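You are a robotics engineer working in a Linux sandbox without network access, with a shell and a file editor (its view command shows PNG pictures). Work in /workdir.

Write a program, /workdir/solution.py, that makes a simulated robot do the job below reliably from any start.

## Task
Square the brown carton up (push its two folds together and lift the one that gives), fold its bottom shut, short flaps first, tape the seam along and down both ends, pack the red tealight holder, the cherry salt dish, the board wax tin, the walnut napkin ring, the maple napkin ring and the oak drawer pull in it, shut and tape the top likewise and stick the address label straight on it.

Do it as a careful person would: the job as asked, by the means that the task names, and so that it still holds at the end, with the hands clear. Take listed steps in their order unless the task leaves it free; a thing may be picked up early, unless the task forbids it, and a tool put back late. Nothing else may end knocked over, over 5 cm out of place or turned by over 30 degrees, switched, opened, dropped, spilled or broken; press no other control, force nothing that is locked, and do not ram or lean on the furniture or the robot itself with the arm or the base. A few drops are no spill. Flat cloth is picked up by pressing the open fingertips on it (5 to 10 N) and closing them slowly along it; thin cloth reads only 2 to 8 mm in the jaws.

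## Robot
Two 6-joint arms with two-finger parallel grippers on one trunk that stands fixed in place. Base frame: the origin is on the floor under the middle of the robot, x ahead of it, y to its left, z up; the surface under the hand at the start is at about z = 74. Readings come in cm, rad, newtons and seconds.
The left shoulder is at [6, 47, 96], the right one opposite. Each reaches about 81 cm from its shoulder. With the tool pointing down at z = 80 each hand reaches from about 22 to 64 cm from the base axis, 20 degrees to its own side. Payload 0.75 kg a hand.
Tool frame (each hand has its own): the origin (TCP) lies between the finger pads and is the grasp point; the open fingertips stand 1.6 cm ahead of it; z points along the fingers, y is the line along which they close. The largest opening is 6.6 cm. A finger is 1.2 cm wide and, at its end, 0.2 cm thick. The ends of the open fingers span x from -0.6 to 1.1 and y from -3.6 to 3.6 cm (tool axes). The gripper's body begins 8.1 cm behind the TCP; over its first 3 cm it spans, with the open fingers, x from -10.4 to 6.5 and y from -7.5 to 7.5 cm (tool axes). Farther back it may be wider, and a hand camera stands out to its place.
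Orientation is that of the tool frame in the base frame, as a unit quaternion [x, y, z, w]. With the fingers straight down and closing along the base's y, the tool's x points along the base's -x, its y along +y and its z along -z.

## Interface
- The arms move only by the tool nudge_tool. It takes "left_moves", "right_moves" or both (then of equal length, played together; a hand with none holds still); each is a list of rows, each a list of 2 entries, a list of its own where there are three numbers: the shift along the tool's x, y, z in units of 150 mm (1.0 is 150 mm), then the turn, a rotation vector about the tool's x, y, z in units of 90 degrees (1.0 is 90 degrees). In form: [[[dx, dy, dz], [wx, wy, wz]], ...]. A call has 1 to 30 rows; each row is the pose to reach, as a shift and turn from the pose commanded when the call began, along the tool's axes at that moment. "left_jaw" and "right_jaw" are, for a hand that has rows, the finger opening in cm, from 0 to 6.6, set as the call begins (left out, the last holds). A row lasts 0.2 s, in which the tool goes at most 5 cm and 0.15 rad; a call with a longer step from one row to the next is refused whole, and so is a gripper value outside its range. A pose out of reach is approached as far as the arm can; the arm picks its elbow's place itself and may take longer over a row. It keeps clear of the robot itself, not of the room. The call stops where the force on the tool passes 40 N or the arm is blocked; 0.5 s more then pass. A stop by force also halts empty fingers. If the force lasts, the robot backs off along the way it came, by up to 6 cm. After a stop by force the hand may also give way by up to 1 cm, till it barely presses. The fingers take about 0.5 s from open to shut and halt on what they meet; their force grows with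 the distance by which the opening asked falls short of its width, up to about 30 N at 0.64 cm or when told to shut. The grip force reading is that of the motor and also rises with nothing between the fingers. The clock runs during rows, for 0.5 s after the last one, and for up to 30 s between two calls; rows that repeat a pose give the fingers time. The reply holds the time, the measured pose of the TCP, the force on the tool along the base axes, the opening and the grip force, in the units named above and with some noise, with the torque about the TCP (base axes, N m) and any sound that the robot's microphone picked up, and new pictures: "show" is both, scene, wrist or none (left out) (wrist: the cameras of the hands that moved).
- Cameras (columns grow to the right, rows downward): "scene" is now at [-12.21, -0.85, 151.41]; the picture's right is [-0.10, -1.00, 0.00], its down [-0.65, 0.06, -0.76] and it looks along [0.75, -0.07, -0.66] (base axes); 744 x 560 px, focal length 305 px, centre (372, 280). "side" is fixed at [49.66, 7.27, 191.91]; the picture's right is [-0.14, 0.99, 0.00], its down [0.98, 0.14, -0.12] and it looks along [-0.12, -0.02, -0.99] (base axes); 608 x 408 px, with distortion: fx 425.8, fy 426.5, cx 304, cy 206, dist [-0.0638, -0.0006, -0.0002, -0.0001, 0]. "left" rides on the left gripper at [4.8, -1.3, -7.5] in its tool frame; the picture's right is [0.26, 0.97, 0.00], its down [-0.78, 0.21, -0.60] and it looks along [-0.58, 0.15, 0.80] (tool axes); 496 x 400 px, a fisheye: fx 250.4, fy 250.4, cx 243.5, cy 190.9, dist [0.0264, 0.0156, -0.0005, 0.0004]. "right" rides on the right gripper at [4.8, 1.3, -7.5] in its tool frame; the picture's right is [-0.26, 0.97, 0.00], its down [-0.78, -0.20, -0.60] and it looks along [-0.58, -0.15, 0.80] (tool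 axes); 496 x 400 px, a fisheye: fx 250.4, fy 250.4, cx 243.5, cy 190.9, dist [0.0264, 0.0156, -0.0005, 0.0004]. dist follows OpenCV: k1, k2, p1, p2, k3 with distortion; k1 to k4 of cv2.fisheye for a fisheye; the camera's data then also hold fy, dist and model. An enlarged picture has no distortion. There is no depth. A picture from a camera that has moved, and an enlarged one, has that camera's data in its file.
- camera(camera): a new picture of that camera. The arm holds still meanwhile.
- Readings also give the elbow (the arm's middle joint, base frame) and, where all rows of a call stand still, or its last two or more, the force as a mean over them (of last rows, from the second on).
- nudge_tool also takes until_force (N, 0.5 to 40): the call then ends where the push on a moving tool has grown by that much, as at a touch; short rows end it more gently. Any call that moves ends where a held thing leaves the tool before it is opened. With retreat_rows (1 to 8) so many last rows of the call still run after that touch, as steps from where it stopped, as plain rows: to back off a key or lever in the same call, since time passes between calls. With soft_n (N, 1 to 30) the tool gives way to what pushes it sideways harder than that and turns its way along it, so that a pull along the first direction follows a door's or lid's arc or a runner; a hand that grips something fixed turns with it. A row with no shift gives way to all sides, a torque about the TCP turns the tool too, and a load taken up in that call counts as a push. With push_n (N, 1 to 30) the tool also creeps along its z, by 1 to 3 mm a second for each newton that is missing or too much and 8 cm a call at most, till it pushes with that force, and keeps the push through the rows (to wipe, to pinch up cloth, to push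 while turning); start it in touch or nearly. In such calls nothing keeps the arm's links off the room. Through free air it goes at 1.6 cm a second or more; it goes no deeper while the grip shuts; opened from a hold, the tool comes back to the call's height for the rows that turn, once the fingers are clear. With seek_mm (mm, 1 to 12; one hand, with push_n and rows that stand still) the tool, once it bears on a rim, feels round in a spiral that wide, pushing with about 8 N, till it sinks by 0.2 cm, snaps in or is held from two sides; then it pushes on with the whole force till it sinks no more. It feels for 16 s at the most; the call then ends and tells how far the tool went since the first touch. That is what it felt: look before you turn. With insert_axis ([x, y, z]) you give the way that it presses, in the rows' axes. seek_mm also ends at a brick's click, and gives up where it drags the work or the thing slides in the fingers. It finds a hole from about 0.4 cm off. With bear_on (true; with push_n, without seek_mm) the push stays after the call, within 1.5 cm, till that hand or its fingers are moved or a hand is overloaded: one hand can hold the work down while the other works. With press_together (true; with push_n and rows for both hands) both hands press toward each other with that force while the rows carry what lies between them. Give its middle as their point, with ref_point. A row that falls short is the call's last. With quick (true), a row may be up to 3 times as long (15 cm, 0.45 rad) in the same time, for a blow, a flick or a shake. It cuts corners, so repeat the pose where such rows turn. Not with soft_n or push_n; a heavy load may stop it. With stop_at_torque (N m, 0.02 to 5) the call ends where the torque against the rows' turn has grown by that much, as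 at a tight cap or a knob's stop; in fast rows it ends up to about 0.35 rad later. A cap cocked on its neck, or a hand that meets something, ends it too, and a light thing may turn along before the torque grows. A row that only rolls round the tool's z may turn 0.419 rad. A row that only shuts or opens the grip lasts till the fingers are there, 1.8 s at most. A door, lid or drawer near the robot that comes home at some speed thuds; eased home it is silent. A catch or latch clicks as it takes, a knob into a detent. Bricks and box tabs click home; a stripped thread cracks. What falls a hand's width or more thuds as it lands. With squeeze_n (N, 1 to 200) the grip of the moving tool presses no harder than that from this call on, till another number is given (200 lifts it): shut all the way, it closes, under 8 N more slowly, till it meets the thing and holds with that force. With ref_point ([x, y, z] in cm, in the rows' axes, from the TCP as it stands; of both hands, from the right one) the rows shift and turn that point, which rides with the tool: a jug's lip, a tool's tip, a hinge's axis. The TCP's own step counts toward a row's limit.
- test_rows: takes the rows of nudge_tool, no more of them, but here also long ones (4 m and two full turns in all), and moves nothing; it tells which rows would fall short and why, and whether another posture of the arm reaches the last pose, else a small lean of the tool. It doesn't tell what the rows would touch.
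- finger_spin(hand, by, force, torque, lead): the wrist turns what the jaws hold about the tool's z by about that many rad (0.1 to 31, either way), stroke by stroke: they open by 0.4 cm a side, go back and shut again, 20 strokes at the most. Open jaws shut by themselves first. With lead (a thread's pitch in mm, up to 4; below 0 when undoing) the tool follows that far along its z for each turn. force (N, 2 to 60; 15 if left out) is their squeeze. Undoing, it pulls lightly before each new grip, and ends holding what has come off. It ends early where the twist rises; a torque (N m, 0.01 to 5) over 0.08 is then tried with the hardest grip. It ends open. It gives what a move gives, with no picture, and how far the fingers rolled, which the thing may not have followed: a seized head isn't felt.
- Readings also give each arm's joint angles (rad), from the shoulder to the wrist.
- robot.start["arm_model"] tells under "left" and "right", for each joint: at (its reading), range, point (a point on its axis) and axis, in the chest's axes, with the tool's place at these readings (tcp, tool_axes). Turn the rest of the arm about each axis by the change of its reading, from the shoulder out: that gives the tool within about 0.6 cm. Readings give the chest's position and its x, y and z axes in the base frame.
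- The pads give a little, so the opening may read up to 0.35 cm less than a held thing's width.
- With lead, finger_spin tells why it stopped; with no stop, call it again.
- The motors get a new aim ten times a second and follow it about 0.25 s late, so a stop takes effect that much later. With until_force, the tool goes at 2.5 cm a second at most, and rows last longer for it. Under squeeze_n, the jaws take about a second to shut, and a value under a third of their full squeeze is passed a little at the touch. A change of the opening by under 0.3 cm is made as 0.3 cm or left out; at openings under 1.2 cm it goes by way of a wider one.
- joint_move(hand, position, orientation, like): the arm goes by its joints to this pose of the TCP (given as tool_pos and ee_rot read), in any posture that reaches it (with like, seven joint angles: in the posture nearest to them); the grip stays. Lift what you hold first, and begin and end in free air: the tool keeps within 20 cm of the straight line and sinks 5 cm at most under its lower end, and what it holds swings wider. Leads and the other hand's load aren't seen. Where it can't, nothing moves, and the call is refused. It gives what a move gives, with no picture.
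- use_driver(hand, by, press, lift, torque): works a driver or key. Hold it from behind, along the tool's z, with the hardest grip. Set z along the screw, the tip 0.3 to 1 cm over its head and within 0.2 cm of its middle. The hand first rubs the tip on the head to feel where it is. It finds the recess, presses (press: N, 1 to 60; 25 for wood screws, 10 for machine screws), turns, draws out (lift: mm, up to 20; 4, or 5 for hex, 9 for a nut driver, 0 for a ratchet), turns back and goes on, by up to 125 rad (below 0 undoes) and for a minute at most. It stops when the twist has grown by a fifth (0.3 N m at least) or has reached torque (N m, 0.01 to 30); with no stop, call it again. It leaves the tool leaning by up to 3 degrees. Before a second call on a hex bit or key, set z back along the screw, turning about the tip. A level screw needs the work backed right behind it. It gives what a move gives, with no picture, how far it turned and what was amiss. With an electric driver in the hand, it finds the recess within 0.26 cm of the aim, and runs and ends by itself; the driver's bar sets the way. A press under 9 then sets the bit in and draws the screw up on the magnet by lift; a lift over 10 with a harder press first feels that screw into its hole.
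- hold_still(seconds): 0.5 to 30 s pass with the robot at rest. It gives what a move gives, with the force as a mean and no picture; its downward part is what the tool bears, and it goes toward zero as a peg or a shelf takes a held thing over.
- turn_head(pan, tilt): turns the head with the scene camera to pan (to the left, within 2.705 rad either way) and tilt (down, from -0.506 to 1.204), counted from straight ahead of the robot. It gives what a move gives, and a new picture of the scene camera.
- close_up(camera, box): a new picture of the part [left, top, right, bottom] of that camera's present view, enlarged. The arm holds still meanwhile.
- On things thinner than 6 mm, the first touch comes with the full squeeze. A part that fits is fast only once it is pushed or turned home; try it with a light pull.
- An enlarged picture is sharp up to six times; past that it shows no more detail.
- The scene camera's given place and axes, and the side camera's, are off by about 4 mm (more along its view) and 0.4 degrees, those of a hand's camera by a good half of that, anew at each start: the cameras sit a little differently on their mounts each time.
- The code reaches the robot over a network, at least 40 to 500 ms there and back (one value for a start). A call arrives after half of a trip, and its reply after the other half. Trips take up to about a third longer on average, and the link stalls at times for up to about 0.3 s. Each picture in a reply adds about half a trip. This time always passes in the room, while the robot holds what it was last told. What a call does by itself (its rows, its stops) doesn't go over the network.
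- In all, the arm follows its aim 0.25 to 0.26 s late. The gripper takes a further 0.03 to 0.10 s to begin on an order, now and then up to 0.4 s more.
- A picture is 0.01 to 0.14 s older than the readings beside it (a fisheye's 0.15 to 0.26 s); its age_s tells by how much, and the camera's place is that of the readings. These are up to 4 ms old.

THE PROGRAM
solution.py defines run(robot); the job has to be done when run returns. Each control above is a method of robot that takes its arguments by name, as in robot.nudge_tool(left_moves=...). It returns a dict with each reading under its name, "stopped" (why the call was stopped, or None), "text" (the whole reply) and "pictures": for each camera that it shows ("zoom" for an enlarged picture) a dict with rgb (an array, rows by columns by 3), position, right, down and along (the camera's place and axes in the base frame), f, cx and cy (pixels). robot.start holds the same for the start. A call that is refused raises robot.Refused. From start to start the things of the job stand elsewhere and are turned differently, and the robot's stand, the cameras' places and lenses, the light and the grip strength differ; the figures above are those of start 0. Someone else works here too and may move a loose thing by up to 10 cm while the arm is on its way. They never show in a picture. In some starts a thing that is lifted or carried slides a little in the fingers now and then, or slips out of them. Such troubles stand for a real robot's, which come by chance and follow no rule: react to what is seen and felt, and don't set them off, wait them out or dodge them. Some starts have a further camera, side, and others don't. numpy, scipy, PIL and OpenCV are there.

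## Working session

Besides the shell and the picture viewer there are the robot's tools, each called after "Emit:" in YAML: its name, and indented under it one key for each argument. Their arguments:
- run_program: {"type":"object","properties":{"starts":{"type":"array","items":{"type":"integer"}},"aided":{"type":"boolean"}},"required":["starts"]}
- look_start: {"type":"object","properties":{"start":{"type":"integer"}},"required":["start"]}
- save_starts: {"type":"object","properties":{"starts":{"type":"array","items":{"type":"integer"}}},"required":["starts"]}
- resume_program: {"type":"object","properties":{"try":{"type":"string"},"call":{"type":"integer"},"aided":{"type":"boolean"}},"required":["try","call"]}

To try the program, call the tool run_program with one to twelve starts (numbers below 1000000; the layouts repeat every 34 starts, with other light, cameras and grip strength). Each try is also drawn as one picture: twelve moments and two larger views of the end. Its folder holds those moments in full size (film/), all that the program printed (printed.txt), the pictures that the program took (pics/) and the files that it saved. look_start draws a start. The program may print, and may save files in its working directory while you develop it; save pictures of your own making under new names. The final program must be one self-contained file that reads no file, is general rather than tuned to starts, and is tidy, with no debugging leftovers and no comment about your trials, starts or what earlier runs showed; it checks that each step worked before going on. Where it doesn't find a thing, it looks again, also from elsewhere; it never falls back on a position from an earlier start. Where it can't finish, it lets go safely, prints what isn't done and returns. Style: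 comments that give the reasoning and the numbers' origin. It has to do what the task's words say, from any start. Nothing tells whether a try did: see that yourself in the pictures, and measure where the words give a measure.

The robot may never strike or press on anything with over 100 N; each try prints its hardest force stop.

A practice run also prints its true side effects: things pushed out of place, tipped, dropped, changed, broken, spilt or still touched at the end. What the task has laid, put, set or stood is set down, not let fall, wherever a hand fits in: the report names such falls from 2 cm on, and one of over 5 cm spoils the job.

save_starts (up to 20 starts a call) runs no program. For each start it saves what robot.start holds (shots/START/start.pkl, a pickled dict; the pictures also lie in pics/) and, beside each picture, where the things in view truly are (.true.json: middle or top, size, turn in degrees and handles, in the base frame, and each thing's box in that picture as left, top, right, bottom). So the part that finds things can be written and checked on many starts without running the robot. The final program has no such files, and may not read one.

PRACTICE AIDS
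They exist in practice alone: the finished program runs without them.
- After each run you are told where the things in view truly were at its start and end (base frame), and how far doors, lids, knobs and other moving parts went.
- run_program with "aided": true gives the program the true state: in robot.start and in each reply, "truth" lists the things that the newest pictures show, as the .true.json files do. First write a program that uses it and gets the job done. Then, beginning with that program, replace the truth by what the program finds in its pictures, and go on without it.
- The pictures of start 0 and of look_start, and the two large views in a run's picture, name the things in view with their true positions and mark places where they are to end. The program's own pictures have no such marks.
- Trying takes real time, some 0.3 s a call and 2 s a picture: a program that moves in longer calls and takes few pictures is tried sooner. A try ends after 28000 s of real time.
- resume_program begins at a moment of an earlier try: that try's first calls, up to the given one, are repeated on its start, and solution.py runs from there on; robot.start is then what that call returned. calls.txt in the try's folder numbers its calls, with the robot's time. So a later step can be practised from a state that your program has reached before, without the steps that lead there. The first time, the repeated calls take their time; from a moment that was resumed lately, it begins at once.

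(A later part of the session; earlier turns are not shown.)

```bash
cd /workdir; ls; ls dev dev/p; wc -l dev/p/*.py
```

```text
dev
pics
runs
shots
solution.py
start0
dev:
L
LL
base.py
c1.py
c2.py
c3.py
c4.py
c5.py
c6.py
e1.py
e10.py
e11.py
e12.py
e13.py
e14.py
e15.py
e16.py
e17.py
e18.py
e19.py
e2.py
e20.py
e21.py
e22.py
e23.py
e24.py
e25.py
e26.py
e27.py
e3.py
e4.py
e5.py
e6.py
e7.py
e8.py
e9.py
fit.py
fitcal.py
fitcal2.py
fitfr.py
fronts
g1.py
gen.py
lay2.py
layouts.py
lib2.py
lib3.py
lib4.py
lib5.py
lib6.py
lib7.py
mk.sh
mock.py
mock2.py
mock3.py
mock4.py
p
p_078
plotlay.py
u2.py
util.py

dev/p:
a_core.py
b_sight.py
c_things.py
d_bench.py
dev.py
e_square.py
f_turn.py
g_fold.py
h_tape.py
i_pack.py
j_label.py
k_job.py
mk
x1.py
x2.py
x3.py
x4.py
x5.py
   421 dev/p/a_core.py
   165 dev/p/b_sight.py
   385 dev/p/c_things.py
   276 dev/p/d_bench.py
   164 dev/p/dev.py
   251 dev/p/e_square.py
   142 dev/p/f_turn.py
   135 dev/p/g_fold.py
   305 dev/p/h_tape.py
   128 dev/p/i_pack.py
   106 dev/p/j_label.py
    12 dev/p/k_job.py
    25 dev/p/x1.py
     1 dev/p/x2.py
    29 dev/p/x3.py
    52 dev/p/x4.py
    34 dev/p/x5.py
  2631 total
```

```bash
cd /workdir/dev/p; cat a_core.py
```

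```text
"""Makes up a folding carton with two arms: square, shut, tape, pack, shut, tape, label.

Lengths are in cm, forces in N, and angles in degrees unless a name says otherwise. A pose is
(position, rotation matrix) of a TCP in the base frame. A third entry, where there is one, is the
force that the work is expected to put on the tool there.
"""
import itertools
from contextlib import suppress

import cv2
import numpy as np
from scipy import ndimage
from scipy.optimize import least_squares
from scipy.spatial.transform import Rotation

X, Y, Z = np.eye(3)
NONE = np.zeros(3)
rad, deg = np.radians, np.degrees
TABLE = 74.0  # height of the work top, from the task's words; the fingertips check it by touch
DECK_FRONT, DECK_TOP = 18.0, 83.0  # the robot's own deck, on which the arms stand


class Trouble(Exception):
    """A step did not come out as it should."""


class Halted(Trouble):
    """The robot cut a move short, or would have had to."""


# ---------------------------------------------------------------------------------------------
# Geometry
# ---------------------------------------------------------------------------------------------

def vec(*values):
    return np.array(values, float)


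def unit(v):
    return np.asarray(v, float) / np.linalg.norm(v)


def spin(rotation_vector):
    return Rotation.from_rotvec(rotation_vector).as_matrix()


def spin_of(R):
    return Rotation.from_matrix(R).as_rotvec()


def turn(axis, angle):
    return spin(unit(axis) * rad(angle))


def heading(angle):
    """The level unit vector at this angle from the base's x."""
    return vec(np.cos(rad(angle)), np.sin(rad(angle)), 0)


def azimuth(v):
    return float(deg(np.arctan2(v[1], v[0])))


def level(v):
    return vec(v[0], v[1], 0)


def left_of(v):
    return vec(-v[1], v[0], 0)


def wrap(angle, period=360):
    return (angle + period / 2) % period - period / 2


def frame_zx(z, x):
    """Tool axes with the fingers along z and the tool's x as near to x as may be."""
    z = unit(z)
    x = unit(x - z * (x @ z))
    return np.column_stack([x, np.cross(z, x), z])


def frame_zy(z, y):
    return frame_zx(z, np.cross(y, z))


def leaning(*leans):
    """Direction of fingers that point down while the wrist leans by (way, angle) pairs."""
    return -unit(Z + sum(np.tan(rad(angle)) * way for way, angle in leans))


DOWN = frame_zy(-Z, Y)
TIP = vec(0, 0, 1.6)  # the fingertips in the tool frame


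def tip_at(point, R, force=NONE):
    """The pose that puts the fingertips at a point."""
    return point - R @ TIP, R, force


# ---------------------------------------------------------------------------------------------
# The arms
# ---------------------------------------------------------------------------------------------

def about_y(a):
    return np.array([[np.cos(a), 0, np.sin(a)], [0, 1, 0], [-np.sin(a), 0, np.cos(a)]])


def about_z(a):
    return np.array([[np.cos(a), -np.sin(a), 0], [np.sin(a), np.cos(a), 0], [0, 0, 1]])


class Arm:
    """Kinematics of one arm, how it gives under load, and what it was last told.

    Joint angles are in rad, without the third entry of the readings, which never moves. "Read"
    poses are those of the robot's interface, "true" ones have the calibration applied.
    """

    # Links and joint ranges as in robot.start["arm_model"]; the upper arm is cranked by BEND.
    UPPER, FORE, HAND, BEND = 30.59, 30.0, 20.0, 0.1974
    REACH = 60.0  # from the shoulder to the wrist, with the elbow still bent by 16 degrees
    LOW = vec(-3.054, -1.815, 0.035, -3.054, -1.8326, -3.054)
    HIGH = vec(3.054, 1.2217, 3.107, 3.054, 2.199, 3.054)
    # The servos of this arm type: give per N m, dead band of their friction and standing bias.
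    # Friction grows by 0.55 of the give that the weight causes. The last joint's give includes
    # that of the fingers.
    GIVE = rad([0.5, 0.14, 0.14, 1.0, 0.4, 4.0])
    DEAD = rad([0.1, 0.23, 0.2, 0.18, 0.22, 0.17])
    BIAS = rad([0, 0.2, -0.14, 0, 0, -0.1])

    def __init__(self, name, side):
        self.name, self.side = name, side
        self.shoulder = vec(6, 47 * side, 96)
        self.calibrate(np.zeros(11))
        self.load = []        # (force, point in the tool frame) of what the hand carries
        self.push_at = TIP    # where the expected force of a pose acts
        self.aim = None       # true pose aimed at, with its expected force
        self.sent = None      # read pose last commanded: the rows of the next call start from it
        self.q = None         # joint angles of the aim
        self.slack = np.zeros(6)  # -1..1: on which side of its dead band each joint stands

    def calibrate(self, errors):
        """Takes six joint zero errors, the base's shift and the base's tilt about x and y."""
        self.errors = errors
        self.zero, self.shift = errors[:6], errors[6:9]
        self.tilt = spin(vec(errors[9], errors[10], 0))

    def chain(self, q):
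        """Read TCP, tool axes, elbow, wrist and the joints' axes at these angles."""
        waist = about_z(-self.side * q[0])
        elbow = self.shoulder + waist @ about_y(q[1] + self.BEND)[:, 2] * self.UPPER
        fore = waist @ about_y(q[1] + q[2])
        wrist = elbow + fore[:, 2] * self.FORE
        rolled = fore @ about_z(-self.side * q[3])
        R = rolled @ about_y(q[4]) @ about_z(-self.side * q[5])
        axes = [-self.side * Z, waist[:, 1], waist[:, 1], -self.side * fore[:, 2], rolled[:, 1],
                -self.side * R[:, 2]]
        return wrist + R[:, 2] * self.HAND, R, elbow, wrist, axes

    def true_pose(self, q):
        p, R = self.chain(q + self.zero)[:2]
        return self.shoulder + self.shift + self.tilt @ (p - self.shoulder), self.tilt @ R

    def postures(self, p, R):
        """The joint angles within range that give a true pose: the wrist flipped or not."""
        R = self.tilt.T @ R
        w = self.tilt.T @ (p - self.shift - self.shoulder) - R[:, 2] * self.HAND
        cosine = (w @ w - self.UPPER ** 2 - self.FORE ** 2) / (2 * self.UPPER * self.FORE)
        if abs(cosine) > 1:
            return []
        bend = np.arccos(cosine)
        lean = np.arctan2(np.hypot(w[0], w[1]), w[2]) - np.arctan2(
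            self.FORE * np.sin(bend), self.UPPER + self.FORE * cosine)
        waist = np.arctan2(w[1], w[0])
        M = (about_z(waist) @ about_y(lean + bend)).T @ R
        found = []
        for s in (1, -1):
            q = vec(-self.side * waist, lean - self.BEND, bend + self.BEND,
                    -self.side * np.arctan2(s * M[1, 2], s * M[0, 2]),
                    s * np.arccos(np.clip(M[2, 2], -1, 1)),
                    -self.side * np.arctan2(s * M[2, 1], -s * M[2, 0]))
            q = wrap(q - self.zero, 2 * np.pi)
            if np.all(q >= self.LOW) and np.all(q <= self.HIGH):
                found.append(q)
        return found

    def posture(self, p, R, like=None, bend=0):
        """Of those, the one with the wrist bent as asked (see ease), else the nearest to some angles."""
        like = self.q if like is None else like
        found = self.postures(p, R)
        if not found:
            raise Halted(f"the {self.name} hand can't reach {np.round(p)}")
        return min(found, key=lambda q: (q[4] * bend < 0, np.abs(q - like).sum()))

    def within_reach(self, pose):
        """The pose, leant toward the shoulder about its point of work if the wrist is too far out."""
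        p, R = pose[:2]
        pivot = p + R @ self.push_at
        wrist, shoulder = p - R[:, 2] * self.HAND - pivot, self.shoulder + self.shift - pivot
        a, b = np.linalg.norm(wrist), np.linalg.norm(shoulder)
        angles = np.arccos(np.clip([wrist @ shoulder / (a * b),
                                    (a * a + b * b - self.REACH ** 2) / (2 * a * b)], -1, 1))
        if angles[0] <= angles[1]:
            return pose
        lean = turn(np.cross(wrist, shoulder), min(deg(angles[0] - angles[1]), 20))
        return (pivot + lean @ (p - pivot), lean @ R) + tuple(pose[2:])

    def ease(self, *poses, bend=1):
        """Degrees from the nearest joint stop, or from a straight elbow or wrist, along poses.

        The wrist is bent down, or up with a bend of -1.
        """
        way = []
        for pose in poses:
            found = [q for q in self.postures(*pose[:2]) if q[4] * bend > 0]
            if not found or (way and np.abs(found[0] - way[-1]).max() > 1.5):  # a wrist would flip
                return -90
            way += found
        q = np.array(way)
        return deg(min((q - self.LOW).min(), (self.HIGH - q).min(), q[:, 2].min() - self.BEND,
                       np.abs(q[:, 4]).min() - 0.1))

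    def torques(self, q, force=NONE):
        """Joint torques in N m: from the weights (link masses in kg), and from a force."""
        p, R, elbow, wrist, axes = self.chain(q)
        hubs = [self.shoulder, self.shoulder, elbow, wrist, wrist, wrist]
        links = [(0.8, 0.3 * self.shoulder + 0.7 * elbow, 1), (0.75, (elbow + wrist) / 2, 2),
                 (0.12, wrist + 3 * R[:, 2], 4), (0.75, wrist + R @ vec(-1, 0, 10), 5)]
        weights = [(-9.81 * mass * Z, at, last) for mass, at, last in links]
        weights += [(weight, p + R @ at, 5) for weight, at in self.load]

        def total(forces):
            F, at, last = (np.array(column) for column in zip(*forces))
            moments = np.cross(at[None] - np.array(hubs)[:, None], F[None])
            borne = last[None] >= np.arange(6)[:, None]
            return np.einsum('jki,ji,jk->j', moments, np.array(axes), borne) / 100

        return total(weights), total([(force, p + R @ self.push_at, 5)])

    def command_for(self, q, force=NONE):
        """The angles to ask for, so that the soft joints come to rest at q."""
        weight, push = self.torques(q, force)
        friction = self.DEAD + 0.55 * np.abs(weight) * self.GIVE
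        return q - (weight + push) * self.GIVE - self.BIAS + self.slack * friction


class Body:
    """The robot, moved in true coordinates and with the give of its joints allowed for."""

    ROW_SHIFT, ROW_TURN, ROWS = 4.9, 0.148, 30  # just inside the limits of nudge_tool

    def __init__(self, robot):
        self.robot = robot
        self.reading = self.start = robot.start
        self.left, self.right = Arm('left', 1), Arm('right', -1)
        self.arms = (self.left, self.right)
        self.heard = []
        for arm in self.arms:
            arm.q = self.angles(arm)
            arm.aim = self.pose(arm) + (NONE,)
            arm.sent = arm.chain(arm.q)[:2]

    def call(self, control, **arguments):
        try:
            reply = getattr(self.robot, control)(**arguments)
        except self.robot.Refused as refusal:
            raise Halted(f'{control} was refused: {refusal}') from refusal
        if 'left_tool_pos' in reply:
            self.reading = reply
        for line in reply['text'].splitlines():
            if line.startswith('heard'):
                self.heard += [word.strip() for word in line[6:].split(',')]
        return reply

    def angles(self, arm):
        return np.delete(np.array(self.reading[arm.name + '_joint angles'], float), 2)

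    def joints(self, arm):
        """The angles, and what the finer reading of the position adds to them."""
        q = self.angles(arm)
        return q, np.array(self.reading[arm.name + '_tool_pos']) - arm.chain(q)[0]

    def pose(self, arm):
        """True pose now."""
        q, fine = self.joints(arm)
        p, R = arm.true_pose(q)
        return p + fine, R

    def tip(self, arm):
        p, R = self.pose(arm)
        return p + R @ TIP

    def lag(self, arm):
        """How far the hand stands from its aim: what it touches shows in this."""
        return self.pose(arm)[0] - arm.aim[0]

    def opening(self, arm):
        return self.reading[arm.name + '_gripper_width']

    def wait(self, seconds):
        self.call('hold_still', seconds=seconds)

    def swing(self, arm, pose, bend=1):
        """A move by the joints, which may also change the wrist's bend (see Arm.ease).

        Its goal is absolute, so it also resets the bookkeeping.
        """
        self.swing_to(arm, arm.posture(*arm.within_reach(pose)[:2], bend=bend))

    def swing_to(self, arm, q, splits=2):
        """The robot refuses a swing that strays far from the straight line; its halves stray less."""
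        now = self.angles(arm)
        arm.slack = 0.7 * np.clip((q - now) / rad(2), -1, 1)
        asked = arm.command_for(q)
        p, R = arm.chain(asked)[:2]
        try:
            reply = self.call('joint_move', hand=arm.name, position=p.tolist(),
                              orientation=Rotation.from_matrix(R).as_quat().tolist(),
                              like=np.insert(asked, 2, 0).tolist())
        except Halted:
            if not splits:
                raise
            half = (now + q) / 2
            half[4] = np.copysign(max(abs(half[4]), 0.25), half[4])  # not with a straight wrist
            for goal in (half, q):
                self.swing_to(arm, goal, splits - 1)
            return
        arm.q, arm.aim, arm.sent = q, arm.true_pose(q) + (NONE,), (p, R)
        if reply['stopped']:
            self.halt(reply['stopped'])

    @staticmethod
    def arc(arm, pose):
        """Poses on the way to one, evenly spaced in the joints: no wrist flip can lie between."""
        change = arm.posture(*arm.within_reach(pose)[:2], bend=arm.q[4]) - arm.q
        count = int(np.abs(change).max() / 0.11) + 1
        return [arm.true_pose(arm.q + change * i / count) for i in range(1, count + 1)]

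    def move(self, left=None, right=None, step=4.0, twist=0.12, hold=0, **options):
        """Takes one hand or both through poses, at most step cm and twist rad to a row."""
        ways = {arm: [way] if isinstance(way, tuple) else list(way)
                for arm, way in zip(self.arms, (left, right)) if way is not None}
        rows = self.plan(ways, step, twist)
        rows += rows[-1:] * hold
        for first in range(0, len(rows), self.ROWS):
            batch = rows[first:first + self.ROWS]
            for arm in ways:
                p0, R0 = arm.sent
                options[arm.name + '_moves'] = [
                    [(R0.T @ (p - p0) / 15).tolist(), (spin_of(R0.T @ R) / (np.pi / 2)).tolist()]
                    for p, R in (row[arm][0] for row in batch)]
            reply = self.call('nudge_tool', **options)
            for arm in ways:
                arm.sent, arm.aim, arm.q, arm.slack = batch[-1][arm]
            if reply['stopped']:
                self.halt(reply['stopped'])
            if 'out of reach' in reply['text']:
                self.halt('a hand fell short of its way')

    def plan(self, ways, step, twist):
        """Rows as {arm: (read pose to ask for, aim, its angles, slack)}."""
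        def between(a, b, share):
            pose = (a[0] + (b[0] - a[0]) * share, a[1] @ spin(spin_of(a[1].T @ b[1]) * share))
            return pose + tuple(f + (g - f) * share for f, g in zip(a[2:], b[2:]))

        def parts(pairs, shift, angle):
            need = [1e-6]
            for a, b in pairs:
                need += [np.linalg.norm(b[0] - a[0]) / shift,
                         np.linalg.norm(spin_of(a[1].T @ b[1])) / angle]
                # The softest way to push gives 1 cm for about 4 N.
                need += [np.linalg.norm(g - f) / 4 / shift for f, g in zip(a[2:], b[2:])]
            return int(np.ceil(max(need) - 1e-7))

        last = {arm: (arm.sent, arm.aim, arm.q, arm.slack) for arm in ways}
        before = {arm: arm.slack for arm in ways}
        rows = []
        try:
            for index in range(max(map(len, ways.values()))):
                legs = {}
                for arm, way in ways.items():
                    goal = way[min(index, len(way) - 1)]
                    legs[arm] = (last[arm][1], (tuple(goal) + (NONE,))[:3])
                count = parts(legs.values(), step, twist)
                for i in range(1, count + 1):
                    new = {}
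                    for arm, (a, b) in legs.items():
                        aim, was = arm.within_reach(between(a, b, i / count)), last[arm][2]
                        q = arm.posture(*aim[:2], like=was)
                        if np.abs(q - was).max() > 0.9:
                            raise Halted(f'the {arm.name} wrist would flip near {np.round(aim[0])}')
                        # A joint crosses its dead band once it has turned back by about 0.1 deg.
                        arm.slack = np.clip(arm.slack + (q - was) / rad(0.08), -1, 1)
                        new[arm] = (arm.chain(arm.command_for(q, aim[2]))[:2], aim, q, arm.slack)
                    fine = parts([(last[arm][0], new[arm][0]) for arm in ways],
                                 self.ROW_SHIFT, self.ROW_TURN)
                    rows += [{arm: (between(last[arm][0], new[arm][0], j / fine),) + new[arm][1:]
                              for arm in ways} for j in range(1, fine + 1)]
                    last = new
        finally:
            for arm in ways:
                arm.slack = before[arm]
        return rows

    def shift(self, arm, by, **options):
        self.move(**{arm.name: (arm.aim[0] + by, arm.aim[1])}, **options)

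    def go(self, arm, way, **options):
        self.move(**{arm.name: way}, **options)

    def jaws(self, arm, width, rows=4, **options):
        self.move(**{arm.name: arm.aim, arm.name + '_jaw': width}, hold=rows - 1, **options)

    def halt(self, reason):
        """After a stop the robot's aims are no longer ours: start afresh from where it stands."""
        for arm in self.arms:
            arm.q = self.angles(arm)
            arm.aim = self.pose(arm) + (NONE,)
            arm.sent = arm.chain(arm.q)[:2]
        raise Halted(reason)
```

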